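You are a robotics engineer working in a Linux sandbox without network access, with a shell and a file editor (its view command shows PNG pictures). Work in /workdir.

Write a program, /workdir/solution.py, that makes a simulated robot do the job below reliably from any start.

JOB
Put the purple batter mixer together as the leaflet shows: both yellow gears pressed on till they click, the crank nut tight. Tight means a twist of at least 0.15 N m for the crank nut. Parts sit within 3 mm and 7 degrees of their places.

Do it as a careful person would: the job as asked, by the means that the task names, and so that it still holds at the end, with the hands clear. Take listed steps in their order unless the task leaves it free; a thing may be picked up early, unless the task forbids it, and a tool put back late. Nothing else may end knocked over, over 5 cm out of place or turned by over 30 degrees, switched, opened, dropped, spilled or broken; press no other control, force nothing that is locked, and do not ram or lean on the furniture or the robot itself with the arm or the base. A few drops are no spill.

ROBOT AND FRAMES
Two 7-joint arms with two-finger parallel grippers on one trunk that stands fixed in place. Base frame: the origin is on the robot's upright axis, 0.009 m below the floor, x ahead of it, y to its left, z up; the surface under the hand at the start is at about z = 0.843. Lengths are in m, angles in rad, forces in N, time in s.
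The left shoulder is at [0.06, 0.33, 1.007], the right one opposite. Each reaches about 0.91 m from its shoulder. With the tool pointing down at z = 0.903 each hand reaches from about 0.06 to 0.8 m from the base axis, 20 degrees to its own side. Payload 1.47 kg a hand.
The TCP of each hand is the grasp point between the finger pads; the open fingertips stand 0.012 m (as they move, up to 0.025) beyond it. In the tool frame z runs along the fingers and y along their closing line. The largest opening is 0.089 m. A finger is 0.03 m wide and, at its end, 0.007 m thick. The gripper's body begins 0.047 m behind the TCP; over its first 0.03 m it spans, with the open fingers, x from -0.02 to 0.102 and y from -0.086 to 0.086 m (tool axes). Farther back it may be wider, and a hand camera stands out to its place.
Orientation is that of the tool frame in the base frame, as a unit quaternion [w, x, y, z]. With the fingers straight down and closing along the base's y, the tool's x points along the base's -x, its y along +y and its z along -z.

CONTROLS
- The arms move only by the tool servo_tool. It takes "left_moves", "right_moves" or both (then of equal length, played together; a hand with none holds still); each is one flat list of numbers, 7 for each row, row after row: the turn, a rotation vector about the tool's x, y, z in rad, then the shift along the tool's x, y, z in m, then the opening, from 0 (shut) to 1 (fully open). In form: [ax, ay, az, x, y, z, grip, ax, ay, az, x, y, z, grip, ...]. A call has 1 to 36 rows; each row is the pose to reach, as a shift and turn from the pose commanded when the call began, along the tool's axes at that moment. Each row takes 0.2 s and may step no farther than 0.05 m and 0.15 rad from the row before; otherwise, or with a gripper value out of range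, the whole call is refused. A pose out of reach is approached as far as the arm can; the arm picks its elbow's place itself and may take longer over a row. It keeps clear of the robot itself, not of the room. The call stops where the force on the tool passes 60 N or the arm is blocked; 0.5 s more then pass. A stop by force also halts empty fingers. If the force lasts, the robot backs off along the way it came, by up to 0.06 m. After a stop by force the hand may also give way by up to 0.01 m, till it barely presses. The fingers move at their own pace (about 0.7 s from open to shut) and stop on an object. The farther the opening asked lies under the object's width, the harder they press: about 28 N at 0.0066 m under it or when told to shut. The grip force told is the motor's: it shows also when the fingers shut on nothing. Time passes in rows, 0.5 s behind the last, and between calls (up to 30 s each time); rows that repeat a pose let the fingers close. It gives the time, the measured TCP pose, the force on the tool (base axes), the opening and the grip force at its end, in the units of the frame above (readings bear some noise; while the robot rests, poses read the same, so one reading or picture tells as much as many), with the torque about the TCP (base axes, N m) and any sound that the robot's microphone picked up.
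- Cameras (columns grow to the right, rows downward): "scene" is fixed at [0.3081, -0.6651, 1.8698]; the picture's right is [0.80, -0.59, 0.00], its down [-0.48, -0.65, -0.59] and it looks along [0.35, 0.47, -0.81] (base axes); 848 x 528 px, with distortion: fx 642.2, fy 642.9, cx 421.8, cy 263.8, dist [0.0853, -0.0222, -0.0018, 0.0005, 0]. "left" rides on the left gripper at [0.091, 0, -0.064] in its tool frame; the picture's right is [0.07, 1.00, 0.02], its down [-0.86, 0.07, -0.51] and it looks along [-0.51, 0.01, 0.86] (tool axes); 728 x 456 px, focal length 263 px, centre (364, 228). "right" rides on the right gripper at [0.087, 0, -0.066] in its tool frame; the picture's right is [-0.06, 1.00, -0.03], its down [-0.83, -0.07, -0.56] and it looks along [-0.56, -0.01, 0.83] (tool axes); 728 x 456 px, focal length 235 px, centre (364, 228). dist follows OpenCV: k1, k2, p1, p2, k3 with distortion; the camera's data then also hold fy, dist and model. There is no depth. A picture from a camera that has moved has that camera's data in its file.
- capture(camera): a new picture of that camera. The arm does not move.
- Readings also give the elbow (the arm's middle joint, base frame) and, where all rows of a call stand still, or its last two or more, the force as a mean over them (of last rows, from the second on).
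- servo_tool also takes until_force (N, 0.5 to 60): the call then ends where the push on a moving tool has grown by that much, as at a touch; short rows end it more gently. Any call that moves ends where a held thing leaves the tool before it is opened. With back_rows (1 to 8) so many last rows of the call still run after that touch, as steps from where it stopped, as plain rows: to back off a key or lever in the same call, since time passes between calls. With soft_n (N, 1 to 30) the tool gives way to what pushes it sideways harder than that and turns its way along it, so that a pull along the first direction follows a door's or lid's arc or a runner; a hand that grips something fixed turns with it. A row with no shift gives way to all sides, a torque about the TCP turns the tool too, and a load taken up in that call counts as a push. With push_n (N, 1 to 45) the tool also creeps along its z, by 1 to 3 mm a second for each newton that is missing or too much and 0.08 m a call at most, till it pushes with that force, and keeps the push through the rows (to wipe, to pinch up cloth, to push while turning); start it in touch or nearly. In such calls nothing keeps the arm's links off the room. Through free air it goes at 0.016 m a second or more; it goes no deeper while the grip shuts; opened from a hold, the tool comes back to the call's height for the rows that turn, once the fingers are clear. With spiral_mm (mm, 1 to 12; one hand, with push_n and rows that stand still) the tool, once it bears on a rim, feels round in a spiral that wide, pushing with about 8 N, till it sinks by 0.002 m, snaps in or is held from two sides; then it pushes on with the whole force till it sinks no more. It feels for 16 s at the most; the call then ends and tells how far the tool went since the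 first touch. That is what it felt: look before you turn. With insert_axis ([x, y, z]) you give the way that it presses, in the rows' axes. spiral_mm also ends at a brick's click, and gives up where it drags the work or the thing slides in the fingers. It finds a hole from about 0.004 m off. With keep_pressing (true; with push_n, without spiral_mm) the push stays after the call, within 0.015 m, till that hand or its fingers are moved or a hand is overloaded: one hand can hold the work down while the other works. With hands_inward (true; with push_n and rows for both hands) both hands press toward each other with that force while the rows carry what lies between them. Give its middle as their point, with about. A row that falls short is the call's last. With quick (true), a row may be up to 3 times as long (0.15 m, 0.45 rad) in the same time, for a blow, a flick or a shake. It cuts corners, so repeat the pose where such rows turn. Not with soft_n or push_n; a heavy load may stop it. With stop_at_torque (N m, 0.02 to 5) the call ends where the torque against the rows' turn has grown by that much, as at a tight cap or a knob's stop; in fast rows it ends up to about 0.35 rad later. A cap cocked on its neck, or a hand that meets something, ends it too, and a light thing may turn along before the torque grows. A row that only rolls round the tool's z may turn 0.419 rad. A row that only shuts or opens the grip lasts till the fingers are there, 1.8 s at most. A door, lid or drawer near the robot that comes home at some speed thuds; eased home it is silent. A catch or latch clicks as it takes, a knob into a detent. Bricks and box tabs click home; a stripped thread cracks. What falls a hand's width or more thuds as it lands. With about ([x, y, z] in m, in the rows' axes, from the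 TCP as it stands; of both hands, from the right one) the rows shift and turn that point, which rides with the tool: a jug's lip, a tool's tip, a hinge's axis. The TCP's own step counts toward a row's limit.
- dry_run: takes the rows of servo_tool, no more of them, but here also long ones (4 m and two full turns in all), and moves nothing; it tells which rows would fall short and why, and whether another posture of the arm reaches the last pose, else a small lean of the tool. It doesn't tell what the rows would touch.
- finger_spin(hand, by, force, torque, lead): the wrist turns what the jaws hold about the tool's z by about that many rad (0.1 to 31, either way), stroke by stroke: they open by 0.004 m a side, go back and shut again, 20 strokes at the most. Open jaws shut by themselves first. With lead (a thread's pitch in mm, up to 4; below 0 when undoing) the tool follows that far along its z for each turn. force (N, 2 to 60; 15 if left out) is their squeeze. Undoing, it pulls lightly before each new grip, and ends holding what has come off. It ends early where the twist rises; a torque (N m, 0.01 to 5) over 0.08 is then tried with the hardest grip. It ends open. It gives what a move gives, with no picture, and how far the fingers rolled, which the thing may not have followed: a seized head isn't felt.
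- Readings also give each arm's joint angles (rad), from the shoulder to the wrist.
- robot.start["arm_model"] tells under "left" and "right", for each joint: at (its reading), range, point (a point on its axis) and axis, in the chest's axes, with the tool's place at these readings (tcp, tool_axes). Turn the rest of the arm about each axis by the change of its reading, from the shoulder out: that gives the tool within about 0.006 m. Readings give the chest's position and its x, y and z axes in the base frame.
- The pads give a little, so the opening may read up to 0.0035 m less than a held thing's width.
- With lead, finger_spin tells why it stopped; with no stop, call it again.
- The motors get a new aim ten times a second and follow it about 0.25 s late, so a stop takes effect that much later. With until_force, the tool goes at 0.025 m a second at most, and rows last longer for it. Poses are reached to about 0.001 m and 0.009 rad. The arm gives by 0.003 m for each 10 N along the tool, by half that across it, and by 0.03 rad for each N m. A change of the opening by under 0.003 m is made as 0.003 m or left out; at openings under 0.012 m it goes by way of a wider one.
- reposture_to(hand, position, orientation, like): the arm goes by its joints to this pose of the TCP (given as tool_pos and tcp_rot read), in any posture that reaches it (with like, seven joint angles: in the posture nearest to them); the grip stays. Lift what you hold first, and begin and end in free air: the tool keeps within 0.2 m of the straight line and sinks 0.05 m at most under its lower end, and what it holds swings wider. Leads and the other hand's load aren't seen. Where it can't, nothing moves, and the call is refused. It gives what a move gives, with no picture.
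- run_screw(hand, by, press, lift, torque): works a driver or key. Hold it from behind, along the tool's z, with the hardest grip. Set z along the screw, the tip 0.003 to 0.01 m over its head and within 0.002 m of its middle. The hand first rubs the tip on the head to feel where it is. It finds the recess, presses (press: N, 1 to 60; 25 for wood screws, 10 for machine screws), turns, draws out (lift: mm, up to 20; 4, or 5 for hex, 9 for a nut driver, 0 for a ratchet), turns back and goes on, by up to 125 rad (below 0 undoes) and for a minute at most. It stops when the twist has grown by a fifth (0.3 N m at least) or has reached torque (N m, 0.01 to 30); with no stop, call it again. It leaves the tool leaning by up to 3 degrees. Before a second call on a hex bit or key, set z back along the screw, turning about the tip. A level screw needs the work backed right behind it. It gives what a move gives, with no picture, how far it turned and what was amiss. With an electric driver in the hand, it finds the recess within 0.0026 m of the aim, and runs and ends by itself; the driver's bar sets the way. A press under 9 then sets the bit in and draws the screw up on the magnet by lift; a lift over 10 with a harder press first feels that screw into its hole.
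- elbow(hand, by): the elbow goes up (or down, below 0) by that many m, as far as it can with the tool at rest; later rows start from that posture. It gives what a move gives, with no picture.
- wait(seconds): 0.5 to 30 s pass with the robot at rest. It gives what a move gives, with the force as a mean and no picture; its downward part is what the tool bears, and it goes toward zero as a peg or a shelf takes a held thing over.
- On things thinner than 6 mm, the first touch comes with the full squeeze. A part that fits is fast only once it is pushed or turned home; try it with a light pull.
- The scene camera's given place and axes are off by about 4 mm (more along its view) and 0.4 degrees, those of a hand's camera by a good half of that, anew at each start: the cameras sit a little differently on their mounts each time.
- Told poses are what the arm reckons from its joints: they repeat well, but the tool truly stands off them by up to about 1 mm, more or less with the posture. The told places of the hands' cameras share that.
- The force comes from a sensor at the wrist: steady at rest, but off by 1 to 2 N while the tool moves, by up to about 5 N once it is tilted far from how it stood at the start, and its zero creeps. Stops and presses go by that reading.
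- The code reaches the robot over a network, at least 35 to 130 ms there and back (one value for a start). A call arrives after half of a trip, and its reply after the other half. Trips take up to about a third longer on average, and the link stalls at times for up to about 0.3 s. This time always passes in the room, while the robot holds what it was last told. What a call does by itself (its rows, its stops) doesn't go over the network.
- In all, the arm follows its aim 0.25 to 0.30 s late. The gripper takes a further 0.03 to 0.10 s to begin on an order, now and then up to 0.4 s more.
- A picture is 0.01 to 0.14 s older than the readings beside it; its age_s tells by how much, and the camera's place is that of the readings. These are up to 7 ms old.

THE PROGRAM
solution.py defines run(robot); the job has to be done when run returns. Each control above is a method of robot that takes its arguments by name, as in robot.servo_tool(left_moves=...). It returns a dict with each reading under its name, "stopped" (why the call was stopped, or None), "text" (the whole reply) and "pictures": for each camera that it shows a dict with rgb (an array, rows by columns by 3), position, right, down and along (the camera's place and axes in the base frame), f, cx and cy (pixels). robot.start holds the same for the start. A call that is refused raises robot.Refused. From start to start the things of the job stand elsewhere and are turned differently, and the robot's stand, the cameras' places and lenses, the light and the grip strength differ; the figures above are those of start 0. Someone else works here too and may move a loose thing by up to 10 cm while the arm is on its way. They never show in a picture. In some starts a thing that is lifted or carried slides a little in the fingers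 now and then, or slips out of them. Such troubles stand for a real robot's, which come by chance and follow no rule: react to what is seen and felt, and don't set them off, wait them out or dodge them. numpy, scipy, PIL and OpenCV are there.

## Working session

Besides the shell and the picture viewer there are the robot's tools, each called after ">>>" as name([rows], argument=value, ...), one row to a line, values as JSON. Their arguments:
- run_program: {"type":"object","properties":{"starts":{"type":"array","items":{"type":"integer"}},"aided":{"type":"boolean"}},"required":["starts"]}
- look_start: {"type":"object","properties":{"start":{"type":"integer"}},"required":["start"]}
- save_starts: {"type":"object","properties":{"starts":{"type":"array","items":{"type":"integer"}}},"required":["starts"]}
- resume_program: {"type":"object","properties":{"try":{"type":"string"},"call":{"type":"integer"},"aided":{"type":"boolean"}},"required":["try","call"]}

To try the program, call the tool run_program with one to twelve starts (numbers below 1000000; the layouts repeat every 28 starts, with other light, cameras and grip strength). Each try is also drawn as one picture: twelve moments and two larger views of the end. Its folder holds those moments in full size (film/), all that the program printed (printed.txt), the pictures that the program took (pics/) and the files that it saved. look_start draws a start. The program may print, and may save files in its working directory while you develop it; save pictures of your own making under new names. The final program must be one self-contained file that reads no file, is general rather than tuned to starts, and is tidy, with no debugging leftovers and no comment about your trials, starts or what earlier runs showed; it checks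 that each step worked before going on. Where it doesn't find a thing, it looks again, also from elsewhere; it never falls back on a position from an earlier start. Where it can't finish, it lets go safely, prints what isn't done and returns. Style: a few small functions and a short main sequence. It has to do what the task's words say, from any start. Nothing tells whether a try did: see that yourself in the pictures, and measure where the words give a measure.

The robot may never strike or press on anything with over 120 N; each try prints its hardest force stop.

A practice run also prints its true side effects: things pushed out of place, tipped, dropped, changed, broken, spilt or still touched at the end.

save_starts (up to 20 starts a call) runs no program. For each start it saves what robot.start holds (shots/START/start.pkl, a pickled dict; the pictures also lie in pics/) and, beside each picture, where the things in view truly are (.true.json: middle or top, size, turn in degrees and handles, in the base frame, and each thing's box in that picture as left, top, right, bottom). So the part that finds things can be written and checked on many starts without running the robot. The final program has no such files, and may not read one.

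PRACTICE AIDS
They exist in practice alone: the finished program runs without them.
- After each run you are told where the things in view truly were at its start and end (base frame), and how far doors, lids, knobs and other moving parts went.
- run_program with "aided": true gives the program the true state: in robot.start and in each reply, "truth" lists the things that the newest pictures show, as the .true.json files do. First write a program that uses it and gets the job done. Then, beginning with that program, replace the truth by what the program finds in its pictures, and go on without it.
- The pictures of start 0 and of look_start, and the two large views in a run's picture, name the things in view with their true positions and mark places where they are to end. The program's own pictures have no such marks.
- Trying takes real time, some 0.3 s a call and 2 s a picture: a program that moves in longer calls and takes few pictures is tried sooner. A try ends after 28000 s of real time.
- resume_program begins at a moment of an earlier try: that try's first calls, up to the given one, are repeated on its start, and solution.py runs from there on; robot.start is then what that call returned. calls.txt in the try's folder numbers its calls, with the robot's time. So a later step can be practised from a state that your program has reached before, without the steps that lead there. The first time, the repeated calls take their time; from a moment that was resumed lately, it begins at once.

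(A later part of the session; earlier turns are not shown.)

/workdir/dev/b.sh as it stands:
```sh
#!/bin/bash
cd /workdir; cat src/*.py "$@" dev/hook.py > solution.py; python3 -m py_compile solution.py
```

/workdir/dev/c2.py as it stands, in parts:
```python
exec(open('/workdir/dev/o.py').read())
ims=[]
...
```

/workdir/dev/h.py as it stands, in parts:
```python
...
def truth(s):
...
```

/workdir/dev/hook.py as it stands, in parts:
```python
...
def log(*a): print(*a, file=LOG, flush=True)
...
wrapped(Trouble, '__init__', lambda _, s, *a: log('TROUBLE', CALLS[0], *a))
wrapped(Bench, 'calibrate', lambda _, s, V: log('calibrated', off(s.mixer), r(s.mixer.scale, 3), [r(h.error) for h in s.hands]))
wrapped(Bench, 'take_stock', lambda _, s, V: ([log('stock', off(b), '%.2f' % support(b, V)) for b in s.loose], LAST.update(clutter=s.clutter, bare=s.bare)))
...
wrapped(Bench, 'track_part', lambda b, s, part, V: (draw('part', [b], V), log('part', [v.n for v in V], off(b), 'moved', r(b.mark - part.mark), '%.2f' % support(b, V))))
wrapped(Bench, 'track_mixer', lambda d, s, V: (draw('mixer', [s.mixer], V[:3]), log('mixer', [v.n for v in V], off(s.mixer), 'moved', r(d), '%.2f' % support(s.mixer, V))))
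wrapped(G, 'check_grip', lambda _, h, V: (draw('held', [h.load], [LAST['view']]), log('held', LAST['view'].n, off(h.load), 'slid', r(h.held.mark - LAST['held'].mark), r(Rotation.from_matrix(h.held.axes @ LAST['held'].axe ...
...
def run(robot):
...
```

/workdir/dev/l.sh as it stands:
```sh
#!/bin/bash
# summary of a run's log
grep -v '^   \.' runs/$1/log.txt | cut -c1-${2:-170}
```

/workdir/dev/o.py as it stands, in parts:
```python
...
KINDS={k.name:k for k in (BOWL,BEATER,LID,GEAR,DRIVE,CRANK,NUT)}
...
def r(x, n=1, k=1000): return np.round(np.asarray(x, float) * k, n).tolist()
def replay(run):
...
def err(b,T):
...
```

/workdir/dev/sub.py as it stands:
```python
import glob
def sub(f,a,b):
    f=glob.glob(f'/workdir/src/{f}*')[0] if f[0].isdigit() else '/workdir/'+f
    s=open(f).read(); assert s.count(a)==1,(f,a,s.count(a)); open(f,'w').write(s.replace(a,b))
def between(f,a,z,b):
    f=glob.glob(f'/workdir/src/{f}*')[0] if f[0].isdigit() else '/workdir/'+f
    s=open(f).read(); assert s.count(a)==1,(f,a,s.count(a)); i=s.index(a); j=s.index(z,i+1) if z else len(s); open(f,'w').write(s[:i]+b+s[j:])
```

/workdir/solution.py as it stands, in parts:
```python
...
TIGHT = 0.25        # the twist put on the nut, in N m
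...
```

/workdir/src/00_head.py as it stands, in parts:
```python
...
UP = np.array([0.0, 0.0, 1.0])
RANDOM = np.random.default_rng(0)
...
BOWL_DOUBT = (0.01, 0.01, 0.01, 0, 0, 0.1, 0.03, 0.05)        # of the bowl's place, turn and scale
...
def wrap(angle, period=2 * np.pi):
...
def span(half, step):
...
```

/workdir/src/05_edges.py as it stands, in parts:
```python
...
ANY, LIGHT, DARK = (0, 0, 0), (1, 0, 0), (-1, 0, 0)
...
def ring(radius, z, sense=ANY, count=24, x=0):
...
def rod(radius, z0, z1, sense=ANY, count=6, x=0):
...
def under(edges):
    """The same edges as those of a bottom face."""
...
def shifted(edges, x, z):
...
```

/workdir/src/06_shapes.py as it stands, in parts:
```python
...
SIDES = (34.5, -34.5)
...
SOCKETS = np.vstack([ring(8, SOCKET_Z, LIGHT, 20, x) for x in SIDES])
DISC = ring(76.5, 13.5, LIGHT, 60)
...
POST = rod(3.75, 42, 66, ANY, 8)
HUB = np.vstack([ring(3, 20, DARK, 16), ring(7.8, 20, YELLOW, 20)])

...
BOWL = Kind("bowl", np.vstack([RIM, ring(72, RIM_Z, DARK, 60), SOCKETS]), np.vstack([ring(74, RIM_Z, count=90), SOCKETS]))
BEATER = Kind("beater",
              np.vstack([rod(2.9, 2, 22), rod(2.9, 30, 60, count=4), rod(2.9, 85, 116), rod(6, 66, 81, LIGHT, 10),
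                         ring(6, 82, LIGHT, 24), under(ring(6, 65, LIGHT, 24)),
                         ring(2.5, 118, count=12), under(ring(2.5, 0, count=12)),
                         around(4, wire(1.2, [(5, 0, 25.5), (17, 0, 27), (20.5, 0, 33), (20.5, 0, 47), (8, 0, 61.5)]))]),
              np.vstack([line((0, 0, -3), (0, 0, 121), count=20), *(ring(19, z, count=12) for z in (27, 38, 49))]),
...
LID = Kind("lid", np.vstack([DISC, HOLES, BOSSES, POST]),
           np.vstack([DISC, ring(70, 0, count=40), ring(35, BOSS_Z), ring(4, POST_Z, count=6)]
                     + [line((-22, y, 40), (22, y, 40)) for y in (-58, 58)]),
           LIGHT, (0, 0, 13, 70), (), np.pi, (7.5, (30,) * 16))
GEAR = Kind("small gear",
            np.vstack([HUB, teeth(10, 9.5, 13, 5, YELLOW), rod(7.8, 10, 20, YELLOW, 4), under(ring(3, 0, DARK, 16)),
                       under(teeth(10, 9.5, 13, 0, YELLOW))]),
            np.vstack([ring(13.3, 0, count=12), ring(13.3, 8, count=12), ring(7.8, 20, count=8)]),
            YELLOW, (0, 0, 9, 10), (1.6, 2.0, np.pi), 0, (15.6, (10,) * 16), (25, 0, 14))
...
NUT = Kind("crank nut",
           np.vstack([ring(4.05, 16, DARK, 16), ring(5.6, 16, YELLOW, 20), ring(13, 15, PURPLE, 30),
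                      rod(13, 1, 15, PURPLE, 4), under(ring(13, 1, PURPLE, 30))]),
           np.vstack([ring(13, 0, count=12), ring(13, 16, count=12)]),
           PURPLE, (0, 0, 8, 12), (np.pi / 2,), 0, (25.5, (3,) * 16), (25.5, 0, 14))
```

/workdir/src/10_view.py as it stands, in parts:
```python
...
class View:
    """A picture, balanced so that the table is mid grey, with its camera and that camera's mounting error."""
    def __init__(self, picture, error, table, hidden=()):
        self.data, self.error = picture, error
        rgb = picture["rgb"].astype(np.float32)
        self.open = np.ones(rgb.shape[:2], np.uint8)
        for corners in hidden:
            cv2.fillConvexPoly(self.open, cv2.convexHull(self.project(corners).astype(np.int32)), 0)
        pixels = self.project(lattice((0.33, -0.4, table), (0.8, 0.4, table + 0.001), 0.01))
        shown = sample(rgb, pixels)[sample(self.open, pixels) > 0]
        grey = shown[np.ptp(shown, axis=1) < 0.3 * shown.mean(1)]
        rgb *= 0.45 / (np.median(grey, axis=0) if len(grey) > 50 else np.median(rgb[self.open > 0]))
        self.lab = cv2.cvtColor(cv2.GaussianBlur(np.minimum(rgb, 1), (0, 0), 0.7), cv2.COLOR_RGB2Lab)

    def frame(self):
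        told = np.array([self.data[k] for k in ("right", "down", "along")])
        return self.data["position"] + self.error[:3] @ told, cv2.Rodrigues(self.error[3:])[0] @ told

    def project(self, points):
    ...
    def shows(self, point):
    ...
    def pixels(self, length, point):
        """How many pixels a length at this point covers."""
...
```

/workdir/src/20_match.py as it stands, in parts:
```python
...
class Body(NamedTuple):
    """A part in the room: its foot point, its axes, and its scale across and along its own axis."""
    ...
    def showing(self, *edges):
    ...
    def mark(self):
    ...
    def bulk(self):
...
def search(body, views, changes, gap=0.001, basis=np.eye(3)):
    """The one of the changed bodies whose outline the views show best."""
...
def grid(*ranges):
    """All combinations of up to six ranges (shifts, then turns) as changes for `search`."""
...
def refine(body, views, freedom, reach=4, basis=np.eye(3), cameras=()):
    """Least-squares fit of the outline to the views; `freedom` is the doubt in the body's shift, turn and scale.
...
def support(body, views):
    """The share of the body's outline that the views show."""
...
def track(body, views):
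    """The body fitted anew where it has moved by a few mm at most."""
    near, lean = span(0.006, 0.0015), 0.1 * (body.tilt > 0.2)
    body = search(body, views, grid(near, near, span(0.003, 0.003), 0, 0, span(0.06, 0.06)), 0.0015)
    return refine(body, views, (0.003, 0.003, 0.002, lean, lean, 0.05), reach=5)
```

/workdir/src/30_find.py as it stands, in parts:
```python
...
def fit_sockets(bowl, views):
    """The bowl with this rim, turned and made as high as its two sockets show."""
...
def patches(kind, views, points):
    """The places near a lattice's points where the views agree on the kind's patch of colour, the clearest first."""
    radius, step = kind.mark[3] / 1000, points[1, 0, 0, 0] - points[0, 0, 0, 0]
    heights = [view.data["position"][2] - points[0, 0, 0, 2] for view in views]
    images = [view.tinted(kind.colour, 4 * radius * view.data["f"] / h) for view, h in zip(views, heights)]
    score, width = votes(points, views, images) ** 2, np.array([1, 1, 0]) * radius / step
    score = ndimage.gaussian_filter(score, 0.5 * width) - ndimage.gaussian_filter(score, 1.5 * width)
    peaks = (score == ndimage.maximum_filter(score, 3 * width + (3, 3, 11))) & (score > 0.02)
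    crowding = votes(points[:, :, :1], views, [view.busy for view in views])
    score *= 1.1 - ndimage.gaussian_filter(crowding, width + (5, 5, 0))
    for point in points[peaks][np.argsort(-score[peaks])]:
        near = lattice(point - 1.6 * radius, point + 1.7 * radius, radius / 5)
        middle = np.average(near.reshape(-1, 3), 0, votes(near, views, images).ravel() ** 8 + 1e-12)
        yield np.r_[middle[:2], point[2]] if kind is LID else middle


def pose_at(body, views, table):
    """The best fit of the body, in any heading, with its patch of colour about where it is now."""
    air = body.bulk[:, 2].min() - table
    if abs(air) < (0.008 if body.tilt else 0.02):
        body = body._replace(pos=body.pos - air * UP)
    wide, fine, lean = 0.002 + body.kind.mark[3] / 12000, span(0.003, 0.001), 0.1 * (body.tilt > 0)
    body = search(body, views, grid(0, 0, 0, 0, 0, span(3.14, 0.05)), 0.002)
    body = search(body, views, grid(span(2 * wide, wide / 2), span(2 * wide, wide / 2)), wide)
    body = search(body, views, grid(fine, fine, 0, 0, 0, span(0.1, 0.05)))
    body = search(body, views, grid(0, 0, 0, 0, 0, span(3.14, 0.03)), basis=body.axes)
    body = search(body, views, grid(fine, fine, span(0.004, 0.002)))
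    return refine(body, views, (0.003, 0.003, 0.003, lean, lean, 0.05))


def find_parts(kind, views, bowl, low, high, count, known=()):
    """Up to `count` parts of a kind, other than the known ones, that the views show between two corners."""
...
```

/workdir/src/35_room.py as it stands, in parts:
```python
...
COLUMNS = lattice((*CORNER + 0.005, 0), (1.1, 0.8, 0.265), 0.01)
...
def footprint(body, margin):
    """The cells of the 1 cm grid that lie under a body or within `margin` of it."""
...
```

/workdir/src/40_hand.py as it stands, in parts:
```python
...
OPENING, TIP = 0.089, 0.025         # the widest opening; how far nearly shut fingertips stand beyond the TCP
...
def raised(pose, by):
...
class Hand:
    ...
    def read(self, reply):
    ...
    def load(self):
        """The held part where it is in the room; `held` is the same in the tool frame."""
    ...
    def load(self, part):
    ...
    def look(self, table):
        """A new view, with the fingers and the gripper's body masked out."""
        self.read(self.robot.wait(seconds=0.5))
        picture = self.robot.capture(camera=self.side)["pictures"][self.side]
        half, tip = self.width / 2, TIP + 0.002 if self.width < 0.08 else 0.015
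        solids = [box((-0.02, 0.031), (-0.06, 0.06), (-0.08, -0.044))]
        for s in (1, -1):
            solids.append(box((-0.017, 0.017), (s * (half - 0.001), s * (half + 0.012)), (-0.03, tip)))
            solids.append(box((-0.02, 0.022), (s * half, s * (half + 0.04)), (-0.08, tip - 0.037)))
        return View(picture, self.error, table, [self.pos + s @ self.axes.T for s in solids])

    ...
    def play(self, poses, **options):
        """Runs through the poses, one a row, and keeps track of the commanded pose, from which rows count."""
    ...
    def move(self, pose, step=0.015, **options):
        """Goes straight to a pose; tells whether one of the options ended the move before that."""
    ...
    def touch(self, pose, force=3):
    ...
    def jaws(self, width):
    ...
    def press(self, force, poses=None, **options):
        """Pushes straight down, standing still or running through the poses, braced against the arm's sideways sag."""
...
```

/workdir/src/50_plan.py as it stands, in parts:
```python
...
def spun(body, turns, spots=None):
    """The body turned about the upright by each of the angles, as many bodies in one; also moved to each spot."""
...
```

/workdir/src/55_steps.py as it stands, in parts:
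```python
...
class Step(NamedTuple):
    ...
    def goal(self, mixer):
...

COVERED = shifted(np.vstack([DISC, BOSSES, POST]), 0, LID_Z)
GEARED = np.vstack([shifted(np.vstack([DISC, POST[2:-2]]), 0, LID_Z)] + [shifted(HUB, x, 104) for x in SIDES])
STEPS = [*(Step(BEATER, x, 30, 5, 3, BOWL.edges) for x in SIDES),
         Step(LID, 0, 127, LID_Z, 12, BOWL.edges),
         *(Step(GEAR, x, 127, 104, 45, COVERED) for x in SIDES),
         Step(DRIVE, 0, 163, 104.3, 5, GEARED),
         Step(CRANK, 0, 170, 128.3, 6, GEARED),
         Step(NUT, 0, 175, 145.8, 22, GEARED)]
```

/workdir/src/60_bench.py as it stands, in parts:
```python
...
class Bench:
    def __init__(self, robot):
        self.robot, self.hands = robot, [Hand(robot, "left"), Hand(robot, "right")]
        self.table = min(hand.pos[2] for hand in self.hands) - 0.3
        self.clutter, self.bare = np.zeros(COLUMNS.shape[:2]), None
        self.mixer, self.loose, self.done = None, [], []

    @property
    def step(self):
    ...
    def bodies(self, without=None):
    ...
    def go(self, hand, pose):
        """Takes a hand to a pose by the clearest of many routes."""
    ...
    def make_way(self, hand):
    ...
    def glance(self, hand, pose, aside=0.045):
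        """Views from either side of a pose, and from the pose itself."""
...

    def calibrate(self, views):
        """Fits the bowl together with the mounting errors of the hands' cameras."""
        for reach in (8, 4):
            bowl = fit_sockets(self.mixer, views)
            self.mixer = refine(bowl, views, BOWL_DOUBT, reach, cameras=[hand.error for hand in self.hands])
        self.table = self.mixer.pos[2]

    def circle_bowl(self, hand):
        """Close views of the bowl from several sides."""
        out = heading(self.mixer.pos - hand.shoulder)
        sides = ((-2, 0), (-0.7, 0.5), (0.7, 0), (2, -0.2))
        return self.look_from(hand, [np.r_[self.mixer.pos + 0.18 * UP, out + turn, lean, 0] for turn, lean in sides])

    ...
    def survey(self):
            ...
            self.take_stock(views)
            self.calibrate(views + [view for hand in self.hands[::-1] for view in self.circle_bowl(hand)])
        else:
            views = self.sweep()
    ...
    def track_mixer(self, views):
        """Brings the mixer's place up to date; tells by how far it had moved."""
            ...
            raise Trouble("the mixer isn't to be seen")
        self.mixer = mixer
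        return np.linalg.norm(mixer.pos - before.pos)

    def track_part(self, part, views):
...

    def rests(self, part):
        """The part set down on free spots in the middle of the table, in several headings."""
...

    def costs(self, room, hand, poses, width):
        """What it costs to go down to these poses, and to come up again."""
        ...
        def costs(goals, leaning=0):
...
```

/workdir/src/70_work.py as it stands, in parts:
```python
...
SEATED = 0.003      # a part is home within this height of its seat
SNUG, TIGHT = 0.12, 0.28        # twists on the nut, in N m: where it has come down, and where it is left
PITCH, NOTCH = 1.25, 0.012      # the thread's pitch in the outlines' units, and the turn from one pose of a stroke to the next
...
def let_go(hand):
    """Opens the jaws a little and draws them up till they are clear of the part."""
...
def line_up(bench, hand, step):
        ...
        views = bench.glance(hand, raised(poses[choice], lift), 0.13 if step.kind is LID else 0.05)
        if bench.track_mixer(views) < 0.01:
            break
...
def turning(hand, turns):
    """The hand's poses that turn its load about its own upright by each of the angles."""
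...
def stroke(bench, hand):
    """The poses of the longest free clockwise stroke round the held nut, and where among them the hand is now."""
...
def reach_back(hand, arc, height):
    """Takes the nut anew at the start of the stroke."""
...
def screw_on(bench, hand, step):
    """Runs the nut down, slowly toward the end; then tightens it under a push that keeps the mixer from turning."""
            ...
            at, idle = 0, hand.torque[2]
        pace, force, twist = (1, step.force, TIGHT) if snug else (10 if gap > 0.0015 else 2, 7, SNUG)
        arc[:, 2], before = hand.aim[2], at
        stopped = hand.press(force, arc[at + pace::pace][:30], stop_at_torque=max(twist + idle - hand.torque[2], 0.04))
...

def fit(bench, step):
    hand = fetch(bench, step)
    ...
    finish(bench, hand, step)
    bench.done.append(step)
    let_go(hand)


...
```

View /workdir/tmp/v.png

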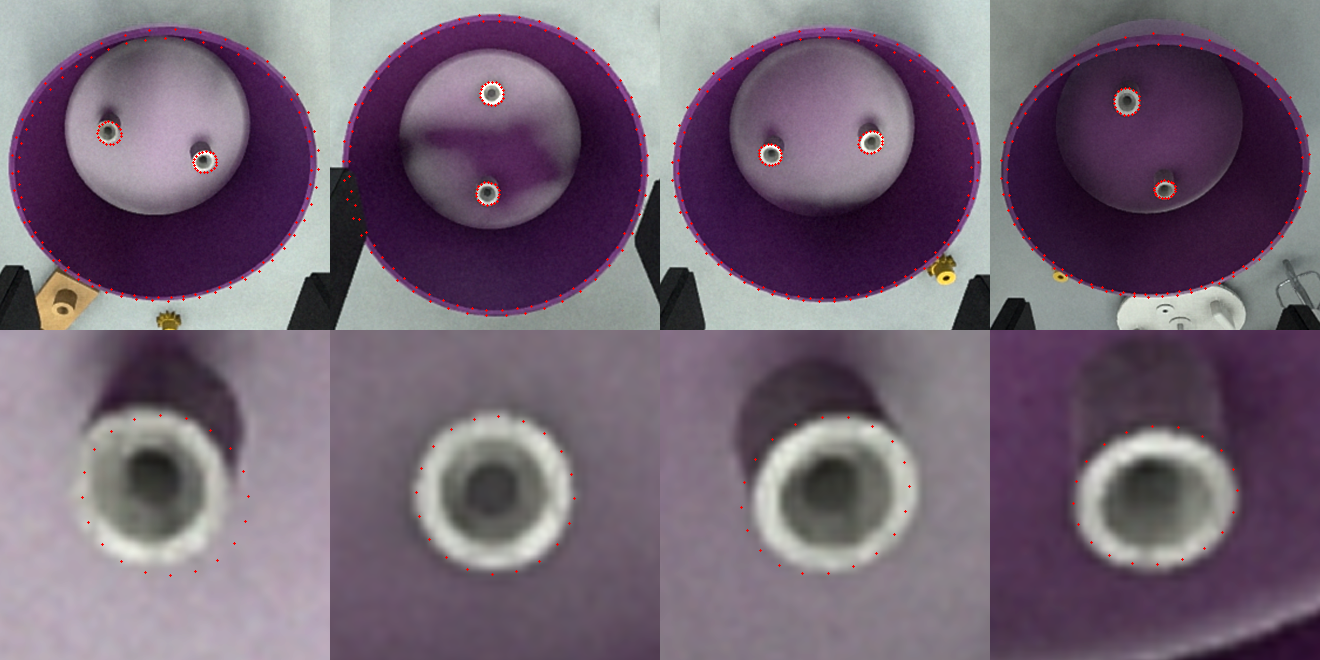

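```bash
cd /workdir && cat > /tmp/e.py <<'E'
from sub import *
sub('30','''        yield np.r_[middle[:2], point[2]] if kind is LID else middle''','''        yield point if kind is LID else middle''')
between('30','    wide, fine, lean = 0.002','    body = search(body, views, grid(fine, fine, 0, 0','''    fine, lean = span(0.003, 0.001), 0.1 * (body.tilt > 0)
    if body.kind is LID:
        disc = search(body.showing(DISC), views, grid(span(0.04, 0.004), span(0.04, 0.004)), 0.008)
        body = body._replace(pos=refine(disc, views, (0.01, 0.01, 0.003), reach=8).pos)
    else:
        wide = 0.002 + body.kind.mark[3] / 12000
        body = search(body, views, grid(0, 0, 0, 0, 0, span(3.14, 0.05)), 0.002)
        body = search(body, views, grid(span(2 * wide, wide / 2), span(2 * wide, wide / 2)), wide)
''')
sub('40','''        return View(picture, self.error''','''        if self.held and self.held.kind is LID:
            solids.append(self.held.bulk)
        return View(picture, self.error''')
E
PYTHONPATH=dev python3 /tmp/e.py; cat > dev/t2.py <<'E'
# finder test on the sweeps of logged runs: t2.py KINDS run[:first]...
exec(open('/workdir/dev/o.py').read())
for a in sys.argv[2:]:
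    run,*k=a.split(':'); k=int(k[0]) if k else 5
    Vn,F,C,B=replay(run); V=[Vn(n) for n in range(k,k+12)]; bowl=[f for f in F if f[0]=='mixer'][0][1]
    T=sum(truth(int(run.split('start')[1])%28).values(),[])
    for kind in sys.argv[1].split(','):
        kind=eval(kind)
        for b in find_parts(kind,V,bowl,(0.22,-.7),(1.02,.7),2 if kind in (BEATER,GEAR) else 1):
            near=sorted((v for v in V if v.shows(b.mark)), key=lambda v: -v.pixels(1, b.mark))[:5]
            print(a,kind.name,r(b.mark,0),'yaw %.0f'%np.degrees(b.yaw),r(err(b,T)[0]),'%.2f'%support(b,near))
E
sed -i 's/2 if kind in (BEATER,GEAR) else 1/2 if kind is BEATER or kind is GEAR else 1/' dev/t2.py
python3 dev/t2.py LID 021_start15 021_start15:37 021_start15:61 021_start15:79 021_start15:97 021_start0 021_start8 021_start10; python3 dev/mont.py 3 1.3 - runs/021_start15/fits/07[678].png runs/021_start8/fits/04[345].png
```

```text
021_start15 lid [668.0, -311.0, 869.0] yaw 171 [-2.2, -0.2, 4.2] 0.72
021_start15:37 lid [668.0, -311.0, 868.0] yaw 171 [-1.8, -0.5, 3.7] 0.71
021_start15:61 lid [668.0, -312.0, 868.0] yaw 171 [-1.9, -0.5, 3.9] 0.71
021_start15:79 lid [663.0, -153.0, 869.0] yaw 145 [-6.9, 157.6, 3.9] 0.72
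021_start15:97 lid [305.0, -35.0, 868.0] yaw -56 [-365.1, 275.7, 3.7] 0.70
021_start0 lid [762.0, -507.0, 857.0] yaw 47 [-0.5, 0.4, 0.5] 0.71
021_start8 lid [488.0, -164.0, 733.0] yaw -39 [0.5, 0.7, 1.5] 0.76
021_start10 lid [400.0, -217.0, 784.0] yaw -177 [0.8, -0.2, 2.0] 0.73
```

View /workdir/tmp/v.png

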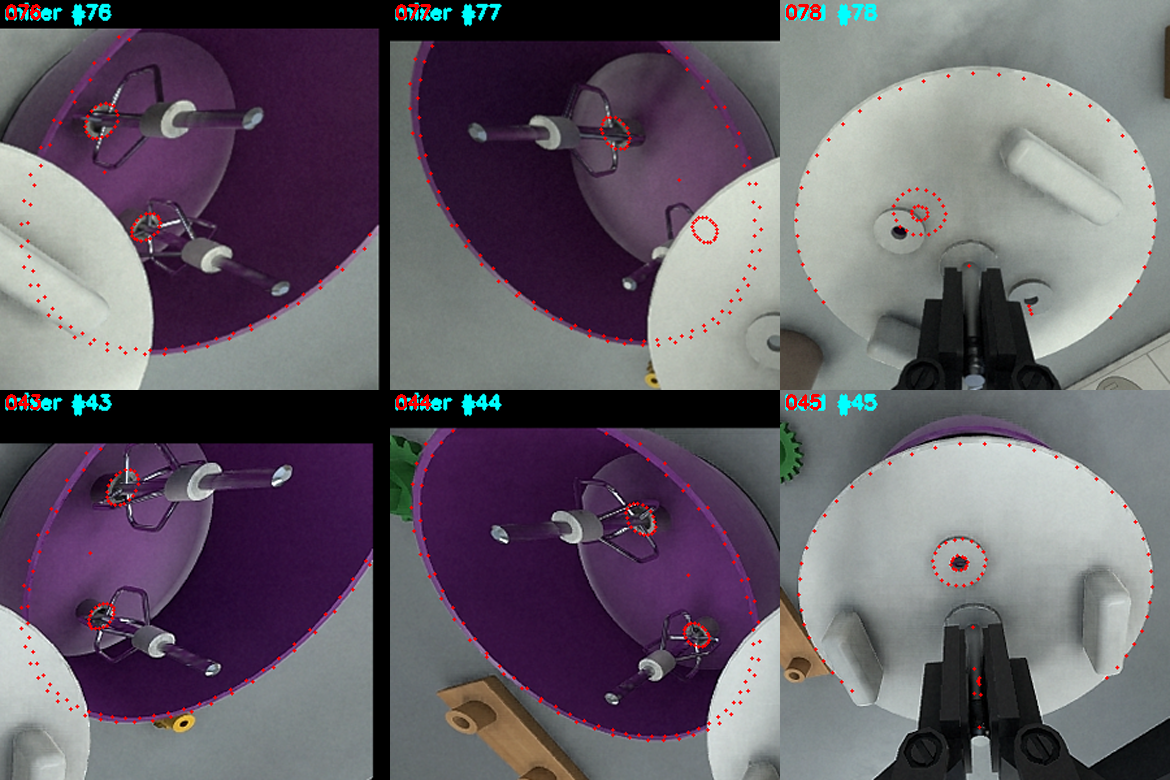

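```bash
cd /workdir && cat > /tmp/e.py <<'E'
from sub import *
sub('40','''        if self.held and self.held.kind is LID:
            solids.append(self.held.bulk)
''','')
sub('10','''        for corners in hidden:
            cv2.fillConvexPoly(self.open, cv2.convexHull(self.project(corners).astype(np.int32)), 0)
''','''        for corners in hidden:
            self.open = self.hiding(self.project(corners)).open
''')
sub('10','''    def frame(self):''','''    def hiding(self, pixels):
        """The same view, but for what lies within these pixels."""
        view = copy.copy(self)
        view.open = cv2.fillConvexPoly(self.open.copy(), cv2.convexHull(pixels.astype(np.int32)), 0)
        return view

    def frame(self):''')
sub('70','''        if bench.track_mixer(views) < 0.01:''','''        if bench.track_mixer([view.hiding(views[-1].project(hand.load.bulk)) for view in views]) < 0.01:''')
sub('06','''HUB = np.vstack(''','''COLLAR = np.vstack([rod(6, 66, 81, LIGHT, 10), ring(6, 82, LIGHT, 24), under(ring(6, 65, LIGHT, 24))])
HUB = np.vstack(''')
sub('06','''rod(2.9, 85, 116), rod(6, 66, 81, LIGHT, 10),
                         ring(6, 82, LIGHT, 24), under(ring(6, 65, LIGHT, 24)),
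''','''rod(2.9, 85, 116), COLLAR,
''')
sub('55','COVERED = shifted','ARMED = np.vstack([BOWL.edges[:-len(SOCKETS)]] + [shifted(COLLAR, x, 5) for x in SIDES])\nCOVERED = shifted')
sub('55','LID_Z, 12, BOWL.edges)','LID_Z, 12, ARMED)')
between('60','    def calibrate(','    def circle_bowl','''    def calibrate(self, views, felt=None):
        """Fits the bowl together with the mounting errors of the hands' cameras; `felt` is the table's height."""
        cameras = [hand.error for hand in self.hands]
        for reach in (8, 4):
            self.mixer = refine(fit_sockets(self.mixer, views), views, BOWL_DOUBT, reach, cameras=cameras)
        if felt and abs(felt - self.mixer.pos[2]) < 0.006:
            bowl = self.mixer._replace(pos=np.r_[self.mixer.pos[:2], felt])
            self.mixer = refine(bowl, views, np.r_[BOWL_DOUBT[:2], 0, BOWL_DOUBT[3:]], 8, cameras=cameras)
        self.table = self.mixer.pos[2]

    def feel_table(self):
        """The table's height, by a light touch on a free spot."""
        spot = self.spots(0.07)[0]
        hand = self.hands[int(spot[1] < 0)]
        self.make_way(hand)
        hand.jaws(0.02)
        self.go(hand, self.near(hand, np.r_[spot[:2], self.table + TIP + 0.02, 0, 0, 0]))
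        height = hand.touch(np.r_[hand.aim[:2], self.table + TIP - 0.012, hand.aim[3:]]) and hand.pos[2] - TIP
        hand.move(raised(hand.aim, 0.15))
        hand.jaws(OPENING)
        return height

''')
sub('60','''            self.calibrate(views + [view for hand in self.hands[::-1] for view in self.circle_bowl(hand)])
''','''            felt = self.feel_table()
            self.calibrate(views + [view for hand in self.hands for view in self.circle_bowl(hand)], felt)
''')
between('60','    def rests(','    def costs(','''    def spots(self, radius, without=None):
        """Free spots just over the middle of the table."""
        free = self.bare & ~np.any([footprint(body, 0.01) for body in self.bodies(without)], 0)
        spots = COLUMNS[::4, ::4, 0].reshape(-1, 3) + (self.table + 0.012) * UP
        tight = np.maximum(radius - 0.01 * ndimage.distance_transform_edt(free)[::4, ::4].ravel(), 0)
        far = np.linalg.norm(spots[:, :2] - (0.5, 0), axis=1)
        return spots[np.argsort(far + 30 * tight + RANDOM.uniform(0, 0.2, len(spots)))[:14]]

    def rests(self, part):
        """The part set down on free spots, in several headings."""
        return spun(part, np.arange(0, 6.28, np.pi / 5), self.spots(np.ptp(part.bulk[:, :2], axis=0).max() / 2 + 0.03, part))

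''')
sub('dev/hook.py',"lambda _, s, V: log('calibrated',","lambda _, s, V, felt=0: log('calibrated', r(felt),")
E
PYTHONPATH=dev python3 /tmp/e.py
cat > dev/x_nut.py <<'E'


def run(robot):
    import pickle
    start = dict(robot.start); S = pickle.load(open('/workdir/shots/8/start.pkl', 'rb')); robot.start['arm_model'] = S['arm_model']
    bench = Bench(robot); hand = min(bench.hands, key=lambda h: h.pos[2]); hand.grip = 0
    run = {True: '021_start8', False: '021_start10'}[hand.side == 'left']
    F = pickle.load(open(f'/workdir/runs/{run}/views.pkl', 'rb'))[1]
    bench.mixer = Body(BOWL, *[f for f in F if f[0] == 'mixer'][-1][1][0][1:]); bench.table = bench.mixer.pos[2]; bench.done = STEPS[:7]
    nut = STEPS[7].goal(bench.mixer); hand.load = nut._replace(pos=nut.pos + 0.0064 * UP); hand.tare = hand.force
    screw_on(bench, hand, STEPS[7]); bench.done = STEPS; let_go(hand); bench.glance(hand, hand.aim)
E
bash dev/b.sh dev/x_nut.py
```

```text
(no output)
```

>>> resume_program(try="021_start8", call=431, aided=true)

```text
start 8: the program ran to its end; ended at 997 s after 71 calls; force stops 0; side effects: the hand isn't clear of bm nut; picture: runs/022_start8/film.png
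truly, at the start (base frame, m): mixer bowl middle [0.576, 0.069, 0.763], turned 135.0 degrees; wire beater middle [0.615, 0.388, 0.733], turned -114.0 degrees; wire beater middle [0.749, 0.307, 0.733], turned -60.0 degrees; mixer lid middle [0.488, -0.165, 0.752], turned -39.0 degrees; drive gear middle [0.714, 0.109, 0.738], turned -103.0 degrees; mixer crank middle [0.43, 0.261, 0.736], turned -24.0 degrees; small gear middle [0.693, -0.281, 0.729], turned 22.0 degrees; small gear middle [0.436, 0.103, 0.729], turned -173.0 degrees; crank nut middle [0.485, 0.208, 0.727], turned 131.0 degrees; beater holder middle [0.648, 0.269, 0.734], turned -42.0 degrees
truly, at the end (base frame, m): mixer bowl middle [0.578, 0.067, 0.763], turned 131.0 degrees; mixer lid middle [0.58, 0.067, 0.832], turned -54.0 degrees; drive gear middle [0.58, 0.068, 0.833], turned 126.0 degrees; mixer crank middle [0.595, 0.047, 0.852], turned -54.0 degrees; small gear middle [0.561, 0.093, 0.824], turned 93.0 degrees; small gear middle [0.599, 0.042, 0.824], turned -13.0 degrees; crank nut middle [0.58, 0.067, 0.859], turned -170.0 degrees; beater holder middle [0.648, 0.269, 0.734], turned -42.0 degrees; batter mixer leaflet middle [0.888, 0.094, 0.856], turned -90.0 degrees
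```

```bash
cd /workdir; python3 dev/q.py 022_start8 28 62 f | cut -c1-125
```

```text
28 l 577.2,68.1,882.3 -1.37,0.00,0.01 F -1,0,6 T 0.04,0.21,0.04 w 24.1 
29 l 577.1,68.5,881.9 -3.05,-0.00,0.01 F -0,1,7 T 0.00,0.21,0.04 w 24.1 
30 l 576.7,68.8,881.9 -3.05,-0.00,0.01 F 0,0,0 T -0.05,0.04,0.02 w 24.1 
31 l 576.6,68.7,881.9 -3.05,-0.00,0.01 F 0,0,0 T -0.08,0.03,0.02 w 36.0 
32 l 575.8,69.4,881.1 -0.41,-0.00,0.01 F -0,0,-1 T -0.04,-0.04,0.02 w 36.0 
33 l 576.1,68.0,882.1 2.23,0.00,0.00 F -0,0,-0 T -0.06,-0.03,0.02 w 36.0 
34 l 576.2,67.9,882.2 2.23,0.00,0.00 F 1,0,0 T -0.02,0.00,0.01 w 24.1 
35 l 576.4,67.5,881.4 -1.37,0.00,0.01 F -1,0,8 T -0.08,0.18,0.04 w 24.1 
36 l 576.5,67.7,881.1 -3.05,0.00,0.01 F -2,1,8 T 0.02,0.14,0.04 w 24.1 
37 l 576.0,68.5,881.2 -3.05,0.00,0.01 F 1,-1,0 T -0.07,0.02,0.03 w 24.1 
38 l 575.9,69.0,880.7 -3.05,0.00,0.01 F 0,-0,0 T 0.00,0.01,0.02 w 36.0 
39 l 575.8,68.3,880.7 -0.41,0.00,0.01 F -0,0,-0 T -0.02,-0.01,0.02 w 36.0 
40 l 576.8,68.3,880.4 2.23,-0.00,0.01 F -0,0,0 T -0.04,0.01,0.01 w 36.0 
41 l 576.8,68.6,880.2 2.23,0.00,0.00 F -0,0,-0 T -0.05,0.01,0.01 w 24.5 
42 l 577.3,67.9,880.1 1.51,-0.00,-0.00 F -0,1,7 T 0.01,0.16,0.03 w 24.5 
43 l 577.2,67.9,879.9 0.79,0.00,0.00 F 0,0,7 T 0.00,0.17,0.03 w 24.5 
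44 l 577.0,68.0,879.8 0.07,0.00,0.01 F -1,1,8 T 0.00,0.08,0.03 w 24.5 
45 l 576.9,68.2,879.7 -0.65,0.01,0.00 F 1,-0,6 T -0.04,0.05,0.03 w 24.5 
46 l 577.0,68.1,879.5 -1.37,0.00,0.01 F -1,1,8 T -0.14,0.17,0.03 w 24.5 
47 l 577.1,68.1,879.4 -2.09,0.00,0.01 F -0,1,6 T 0.00,0.11,0.03 w 24.5 
48 l 577.3,68.1,879.4 -2.81,-0.00,0.00 F -0,0,6 T 0.00,-0.01,0.02 w 24.5 
49 l 577.3,68.1,879.3 3.14,-0.00,0.01 F 0,0,6 T 0.07,-0.06,0.03 w 24.5 
50 l 576.2,69.0,879.5 3.14,-0.00,0.01 F 0,-1,0 T -0.05,-0.13,0.00 w 24.5 
51 l 576.2,69.0,879.5 3.14,-0.00,0.01 F -0,0,0 T -0.04,-0.01,0.02 w 36.4 
52 l 575.8,69.2,879.5 -0.41,-0.00,0.01 F -0,0,0 T -0.06,-0.04,0.02 w 36.4 
53 l 575.9,68.3,879.5 2.23,0.00,0.01 F -0,0,-0 T -0.05,-0.04,0.01 w 36.4 
54 l 576.0,68.4,879.5 2.23,0.00,0.01 F 0,0,-0 T -0.03,-0.05,0.01 w 24.8 
55 l 577.4,67.5,879.4 1.51,-0.00,0.00 F 0,0,6 T 0.00,0.15,0.04 w 24.8 
56 l 577.2,67.8,879.3 0.79,0.01,0.01 F -1,0,7 T -0.07,0.11,0.08 w 24.8 
57 l 576.9,67.9,879.2 0.61,0.00,0.01 F -0,0,0 T -0.05,-0.01,-0.01 w 24.8 ['stopped in row 9 (left hand): the torque grew by t
58 l 579.5,67.5,879.0 0.37,0.01,-0.00 F -1,0,1 T 0.00,-0.02,0.02 w 24.8 ['stopped in row 22 (left hand): the torque grew by t
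59 l 579.4,67.5,878.9 0.37,0.01,-0.00 F -1,0,-0 T -0.01,-0.09,0.01 w 38.5 
60 l 580.1,67.1,905.8 0.37,0.01,-0.00 F -0,0,0 T -0.02,-0.06,0.02 w 38.8 
61 l 579.8,67.1,916.4 0.37,0.01,-0.00 F -0,0,-0 T -0.05,-0.01,0.02 w 38.8 
62 l 512.0,90.3,916.4 0.37,0.01,-0.00 F -0,-0,-0 T 0.01,-0.02,0.01 w 38.8 
```

```bash
cd /workdir
cat > dev/x_nut.py <<'E'


def setup(robot):
    S = pickle.load(open('/workdir/shots/8/start.pkl', 'rb')); robot.start['arm_model'] = S['arm_model']
    bench = Bench(robot); hand = min(bench.hands, key=lambda h: h.pos[2]); hand.grip = 0
    run = {True: '021_start8', False: '021_start10'}[hand.side == 'left']
    F = pickle.load(open(f'/workdir/runs/{run}/views.pkl', 'rb'))[1]
    bench.mixer = Body(BOWL, *[f for f in F if f[0] == 'mixer'][-1][1][0][1:]); bench.table = bench.mixer.pos[2]; bench.done = STEPS[:7]
    nut = STEPS[7].goal(bench.mixer); hand.load = nut._replace(pos=nut.pos + 0.0064 * UP); hand.tare = hand.force
    return bench, hand


def tell(hand, tag):
    T = {t['name']: t for t in hand.robot.capture(camera=hand.side)['truth']}
    log('X', tag, 'yaw %.1f' % np.degrees(hand.pose[3]), r(hand.pos), 'F', hand.force, 'Tz', hand.torque[2], [(n[-4:], T[n]['yaw'], r(T[n]['centre'][:2], 0)) for n in ('mixer bowl', 'mixer lid') if n in T], T.get('crank nut', {}).get('yaw'))


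def run_down(bench, hand, strokes):
    (arc, at), gap = stroke(bench, hand), 0.0064
    seat = hand.pos[2] - gap
    for k in range(strokes):
        while at <= len(arc) - 22:
            arc[:, 2], before = hand.aim[2], at
            hand.press(7, arc[at + 10::10][:30]); at = np.abs(wrap(arc[:, 3] - hand.aim[3])).argmin()
            gap -= (at - before) * NOTCH / (2 * np.pi) * PITCH * bench.mixer.scale[1]
        reach_back(hand, arc[:at], seat + max(gap, 0)); at = 0
    return arc
E
cat > dev/x1.py <<'E'


def run(robot):
    bench, hand = setup(robot); tell(hand, 'start')
    arc = run_down(bench, hand, 7); tell(hand, 'down'); at = 0
    def turn(force, by):
        nonlocal at
        arc[:, 2] = hand.aim[2]; s = 2 * np.sign(by); hand.press(force, arc[at + s:at + by + s // 2:s]); at += by; tell(hand, force)
    turn(7, 70); turn(7, 30)
    for f in (12, 18, 25, 25): hand.press(f)
    for k in range(16):
        turn(25, 6)
        if hand.torque[2] > 0.45: break
    for f in (12, 6, 1):
        hand.press(f)
        for k in range(3): turn(f, -4)
    hand.press(1); let_go(hand); tell(hand, 'end')
E
bash dev/b.sh dev/x_nut.py dev/x1.py
```

```text
(no output)
```

>>> resume_program(try="021_start8", call=431, aided=true)

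```text
start 8: the program ran to its end; ended at 981 s after 109 calls; force stops 0; side effects: the hand isn't clear of bm nut; picture: runs/023_start8/film.png
truly, at the start (base frame, m): mixer bowl middle [0.576, 0.069, 0.763], turned 135.0 degrees; wire beater middle [0.615, 0.388, 0.733], turned -114.0 degrees; wire beater middle [0.749, 0.307, 0.733], turned -60.0 degrees; mixer lid middle [0.488, -0.165, 0.752], turned -39.0 degrees; drive gear middle [0.714, 0.109, 0.738], turned -103.0 degrees; mixer crank middle [0.43, 0.261, 0.736], turned -24.0 degrees; small gear middle [0.693, -0.281, 0.729], turned 22.0 degrees; small gear middle [0.436, 0.103, 0.729], turned -173.0 degrees; crank nut middle [0.485, 0.208, 0.727], turned 131.0 degrees; beater holder middle [0.648, 0.269, 0.734], turned -42.0 degrees
truly, at the end (base frame, m): mixer bowl middle [0.577, 0.068, 0.763], turned 134.0 degrees; mixer lid middle [0.576, 0.069, 0.832], turned -42.0 degrees; drive gear middle [0.576, 0.069, 0.833], turned 137.0 degrees; mixer crank middle [0.595, 0.051, 0.852], turned -43.0 degrees; small gear middle [0.553, 0.09, 0.824], turned 101.0 degrees; small gear middle [0.6, 0.047, 0.824], turned -4.0 degrees; crank nut middle [0.576, 0.069, 0.86], turned -148.0 degrees; beater holder middle [0.648, 0.269, 0.734], turned -42.0 degrees; batter mixer leaflet middle [0.888, 0.094, 0.856], turned -90.0 degrees
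```

```bash
cd /workdir; bash dev/l.sh 023_start8 | sed "s/[][(),']//g; s/\.0 / /g"
```

```text
X start yaw -72.3 576 68.9 886.1 F  0.3 -0.1  0.2 Tz 0.02 bowl 135 576 69  lid -45 576 69 58.0
X down yaw 127.6 576.7 68.3 880.4 F 0.  0.8 0.1 Tz 0.02 bowl 135 577 69  lid -50 577 68 -59.0
X 7 yaw 79.6 576.8 67.7 880.2 F -1.   1.2  8.3 Tz 0.02 bowl 135 577 68  lid -50 577 68 -107.0
X 7 yaw 59 576.7 67.6 880.2 F -1.3  1.   8.4 Tz 0.03 bowl 135 577 68  lid -50 577 68 -127.0
X 25 yaw 54.7 576.7 67.9 879.9 F  1.4 -1.2 24.5 Tz 0.03 bowl 135 578 68  lid -50 577 68 -131.0
X 25 yaw 50.5 576.6 67.9 879.9 F  0.5 -0.6 25.9 Tz 0.04 bowl 135 578 68  lid -50 577 68 -136.0
X 25 yaw 46.4 576.5 68.2 879.6 F  0.5 -1.  25.6 Tz 0.04 bowl 135 578 68  lid -50 577 68 -140.0
X 25 yaw 42.5 576.2 68.5 879.5 F  2.2 -0.3 25.3 Tz 0.04 bowl 135 578 68  lid -50 577 68 -143.0
X 25 yaw 38.7 576.2 68.5 879.5 F  1.9 -0.3 25.  Tz 0.09 bowl 135 578 68  lid -50 577 68 -147.0
X 25 yaw 34.2 576 68.6 879.5 F  1.6 -1.3 24.8 Tz 0.1 bowl 135 578 68  lid -50 577 68 -152.0
X 25 yaw 30.1 576 68.6 879.4 F  2.1 -0.2 24.9 Tz 0.13 bowl 135 577 68  lid -50 577 68 -156.0
X 25 yaw 26.1 576 68.5 879.6 F  1.6 -0.5 25.  Tz 0.15 bowl 135 577 68  lid -50 577 68 -159.0
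X 25 yaw 22 575.9 68.6 879.5 F  1.7 -0.5 24.6 Tz 0.17 bowl 135 577 68  lid -50 577 69 -163.0
X 25 yaw 18 575.7 68.6 879.4 F  1.5 -0.4 25.1 Tz 0.18 bowl 134 577 68  lid -51 577 69 -167.0
X 25 yaw 14.1 575.8 68.5 878.9 F -0.3  0.4 24.2 Tz 0.36 bowl 134 577 68  lid -51 577 68 -168.0
X 25 yaw 9.9 576 68.7 878.6 F -0.5  0.5 24.9 Tz 0.44 bowl 134 577 68  lid -52 577 69 -169.0
X 25 yaw 6.2 575.7 68.9 878.4 F  0.7 -1.  24.  Tz 0.51 bowl 134 577 68  lid -54 577 69 -172.0
X 12 yaw 7.6 576.1 68.5 878.4 F -0.1  1.5 13.  Tz -0.14 bowl 134 577 68  lid -55 577 69 -170.0
X 12 yaw 10.1 576 68.6 878.5 F  1.   0.2 12.4 Tz -0.15 bowl 134 577 68  lid -55 577 69 -168.0
X 12 yaw 13 576.1 68.5 878.5 F  0.6  0.4 12.4 Tz -0.14 bowl 134 577 68  lid -55 577 69 -165.0
X 6 yaw 15.9 575.8 67.7 878.5 F -0.6  0.   6.  Tz -0.12 bowl 134 577 68  lid -52 576 68 -162.0
X 6 yaw 18.5 575.6 67.5 878.5 F -0.5  0.1  6.2 Tz -0.13 bowl 134 577 68  lid -51 576 68 -159.0
X 6 yaw 21.3 575.6 67.5 878.5 F -0.1 -0.2  6.2 Tz -0.12 bowl 134 577 68  lid -50 576 68 -156.0
X 1 yaw 24.2 575.7 68.6 878.7 F -1.  0.  2. Tz -0.02 bowl 134 577 68  lid -47 576 69 -154.0
X 1 yaw 27.2 575.8 68.2 878.7 F -0.1 -0.5  1.5 Tz -0.05 bowl 134 577 68  lid -44 576 68 -151.0
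X 1 yaw 29.9 575.9 68.6 878.7 F -0.2 -0.4  0.4 Tz -0.01 bowl 134 577 68  lid -42 576 69 -148.0
X end yaw 29.9 575.9 68.5 906.3 F -0.1  0.1 -0.3 Tz 0.01 bowl 134 577 68  lid -42 576 69 -148.0
cpu 0.8854343100000001
```

```bash
cd /workdir
cat > /tmp/e.py <<'E'
from sub import *
sub('55','145.8, 22,','145.8, 25,')
sub('70','SNUG, TIGHT = 0.12, 0.28  ','SNUG, TIGHT = 0.11, 0.3   ')
sub('70','''(10 if gap > 0.0015 else 2, 7, SNUG)
''','''(10 if gap > 0.002 else 4, 10, SNUG)
        for stage in np.arange(force, (hand.force - hand.tare)[2] + 4, -8)[::-1]:
            hand.press(stage)
''')
sub('70','''    bench.done.append(step)
    let_go(hand)
''','''    bench.done.append(step)
    square_up(bench, hand) if step.kind is NUT else let_go(hand)
''')
sub('70','''def fit(bench, step):''','''def square_up(bench, hand):
    """Lets go of the tight nut; if the lid has turned in the bowl, turns it back by the nut, without any push."""
    for _ in range(3):
        pose, held = hand.aim, hand.held
        let_go(hand)
        bench.track_mixer(bench.glance(hand, hand.aim))
        if not 0.04 < abs(bench.skew) < 0.2 or np.linalg.norm((bench.mixer.pos - hand.pos)[:2]) > 0.02:
            return
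        if hand.touch(pose):
            return
        hand.jaws(0)
        hand.held = held
        hand.play(turning(hand, np.linspace(0, -bench.skew, 8)))
    let_go(hand)


def fit(bench, step):''')
sub('60','''        self.mixer, self.loose, self.done = None, [], []
''','''        self.mixer, self.loose, self.done = None, [], []
        self.skew = 0.0     # how far the lid has turned in the bowl
''')
sub('60','''        self.mixer = mixer
        return np.linalg.norm(mixer.pos - before.pos)
''','''        self.mixer, moved = mixer, np.linalg.norm(mixer.pos - before.pos)
        if moved < 0.012 and any(step.kind is LID for step in self.done):
            self.skew += wrap(mixer.yaw - before.yaw, np.pi)
        return moved
''')
sub('20','span(0.06, 0.06)), 0.0015)','span(0.18, 0.06)), 0.0015)')
sub('dev/hook.py',"'moved', r(d),","'moved', r(d), 'skew %.1f' % np.degrees(s.skew),")
E
PYTHONPATH=dev python3 /tmp/e.py; bash dev/b.sh
cat > dev/s.sh <<'E'
#!/bin/bash
# one-paragraph summary of runs
for r in "$@"; do echo "== $r"; grep -E '^(plan|lower|push|snap|screw|TROUBLE|REF|Trace|cpu)' runs/$r/log.txt | sed -E 's/^plan ([0-9]+) ([a-z ]+) ([0-9.]+) (.)[a-z]+ \[[^,]*,[^,]*,[^,]*,[^,]*, ([^,]*),[^]]*\] (\[?).*/\n\1 \2 c\3 \4 \5\6/; s/^(lower|push_home|snap_on|screw_on) [0-9]+ \[[^,]*,[^,]*, (.*)\]/\1 \2/; s/push_home/home/' | tr '\n' ' ' | sed 's/  / | /g; s/\[/>/g'; echo; grep '^calibrated' runs/$r/log.txt | tail -1 | sed -E 's/.*ERR (\[[^]]*\]).*/cal \1/' | cut -c1-40 | tr '\n' ' '; grep '^mixer' runs/$r/log.txt | tail -4 | sed -E 's/.*skew ([^ ]*) .*/skew \1/' | tr '\n' ' '; echo; done
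E
```

```text
(no output)
```

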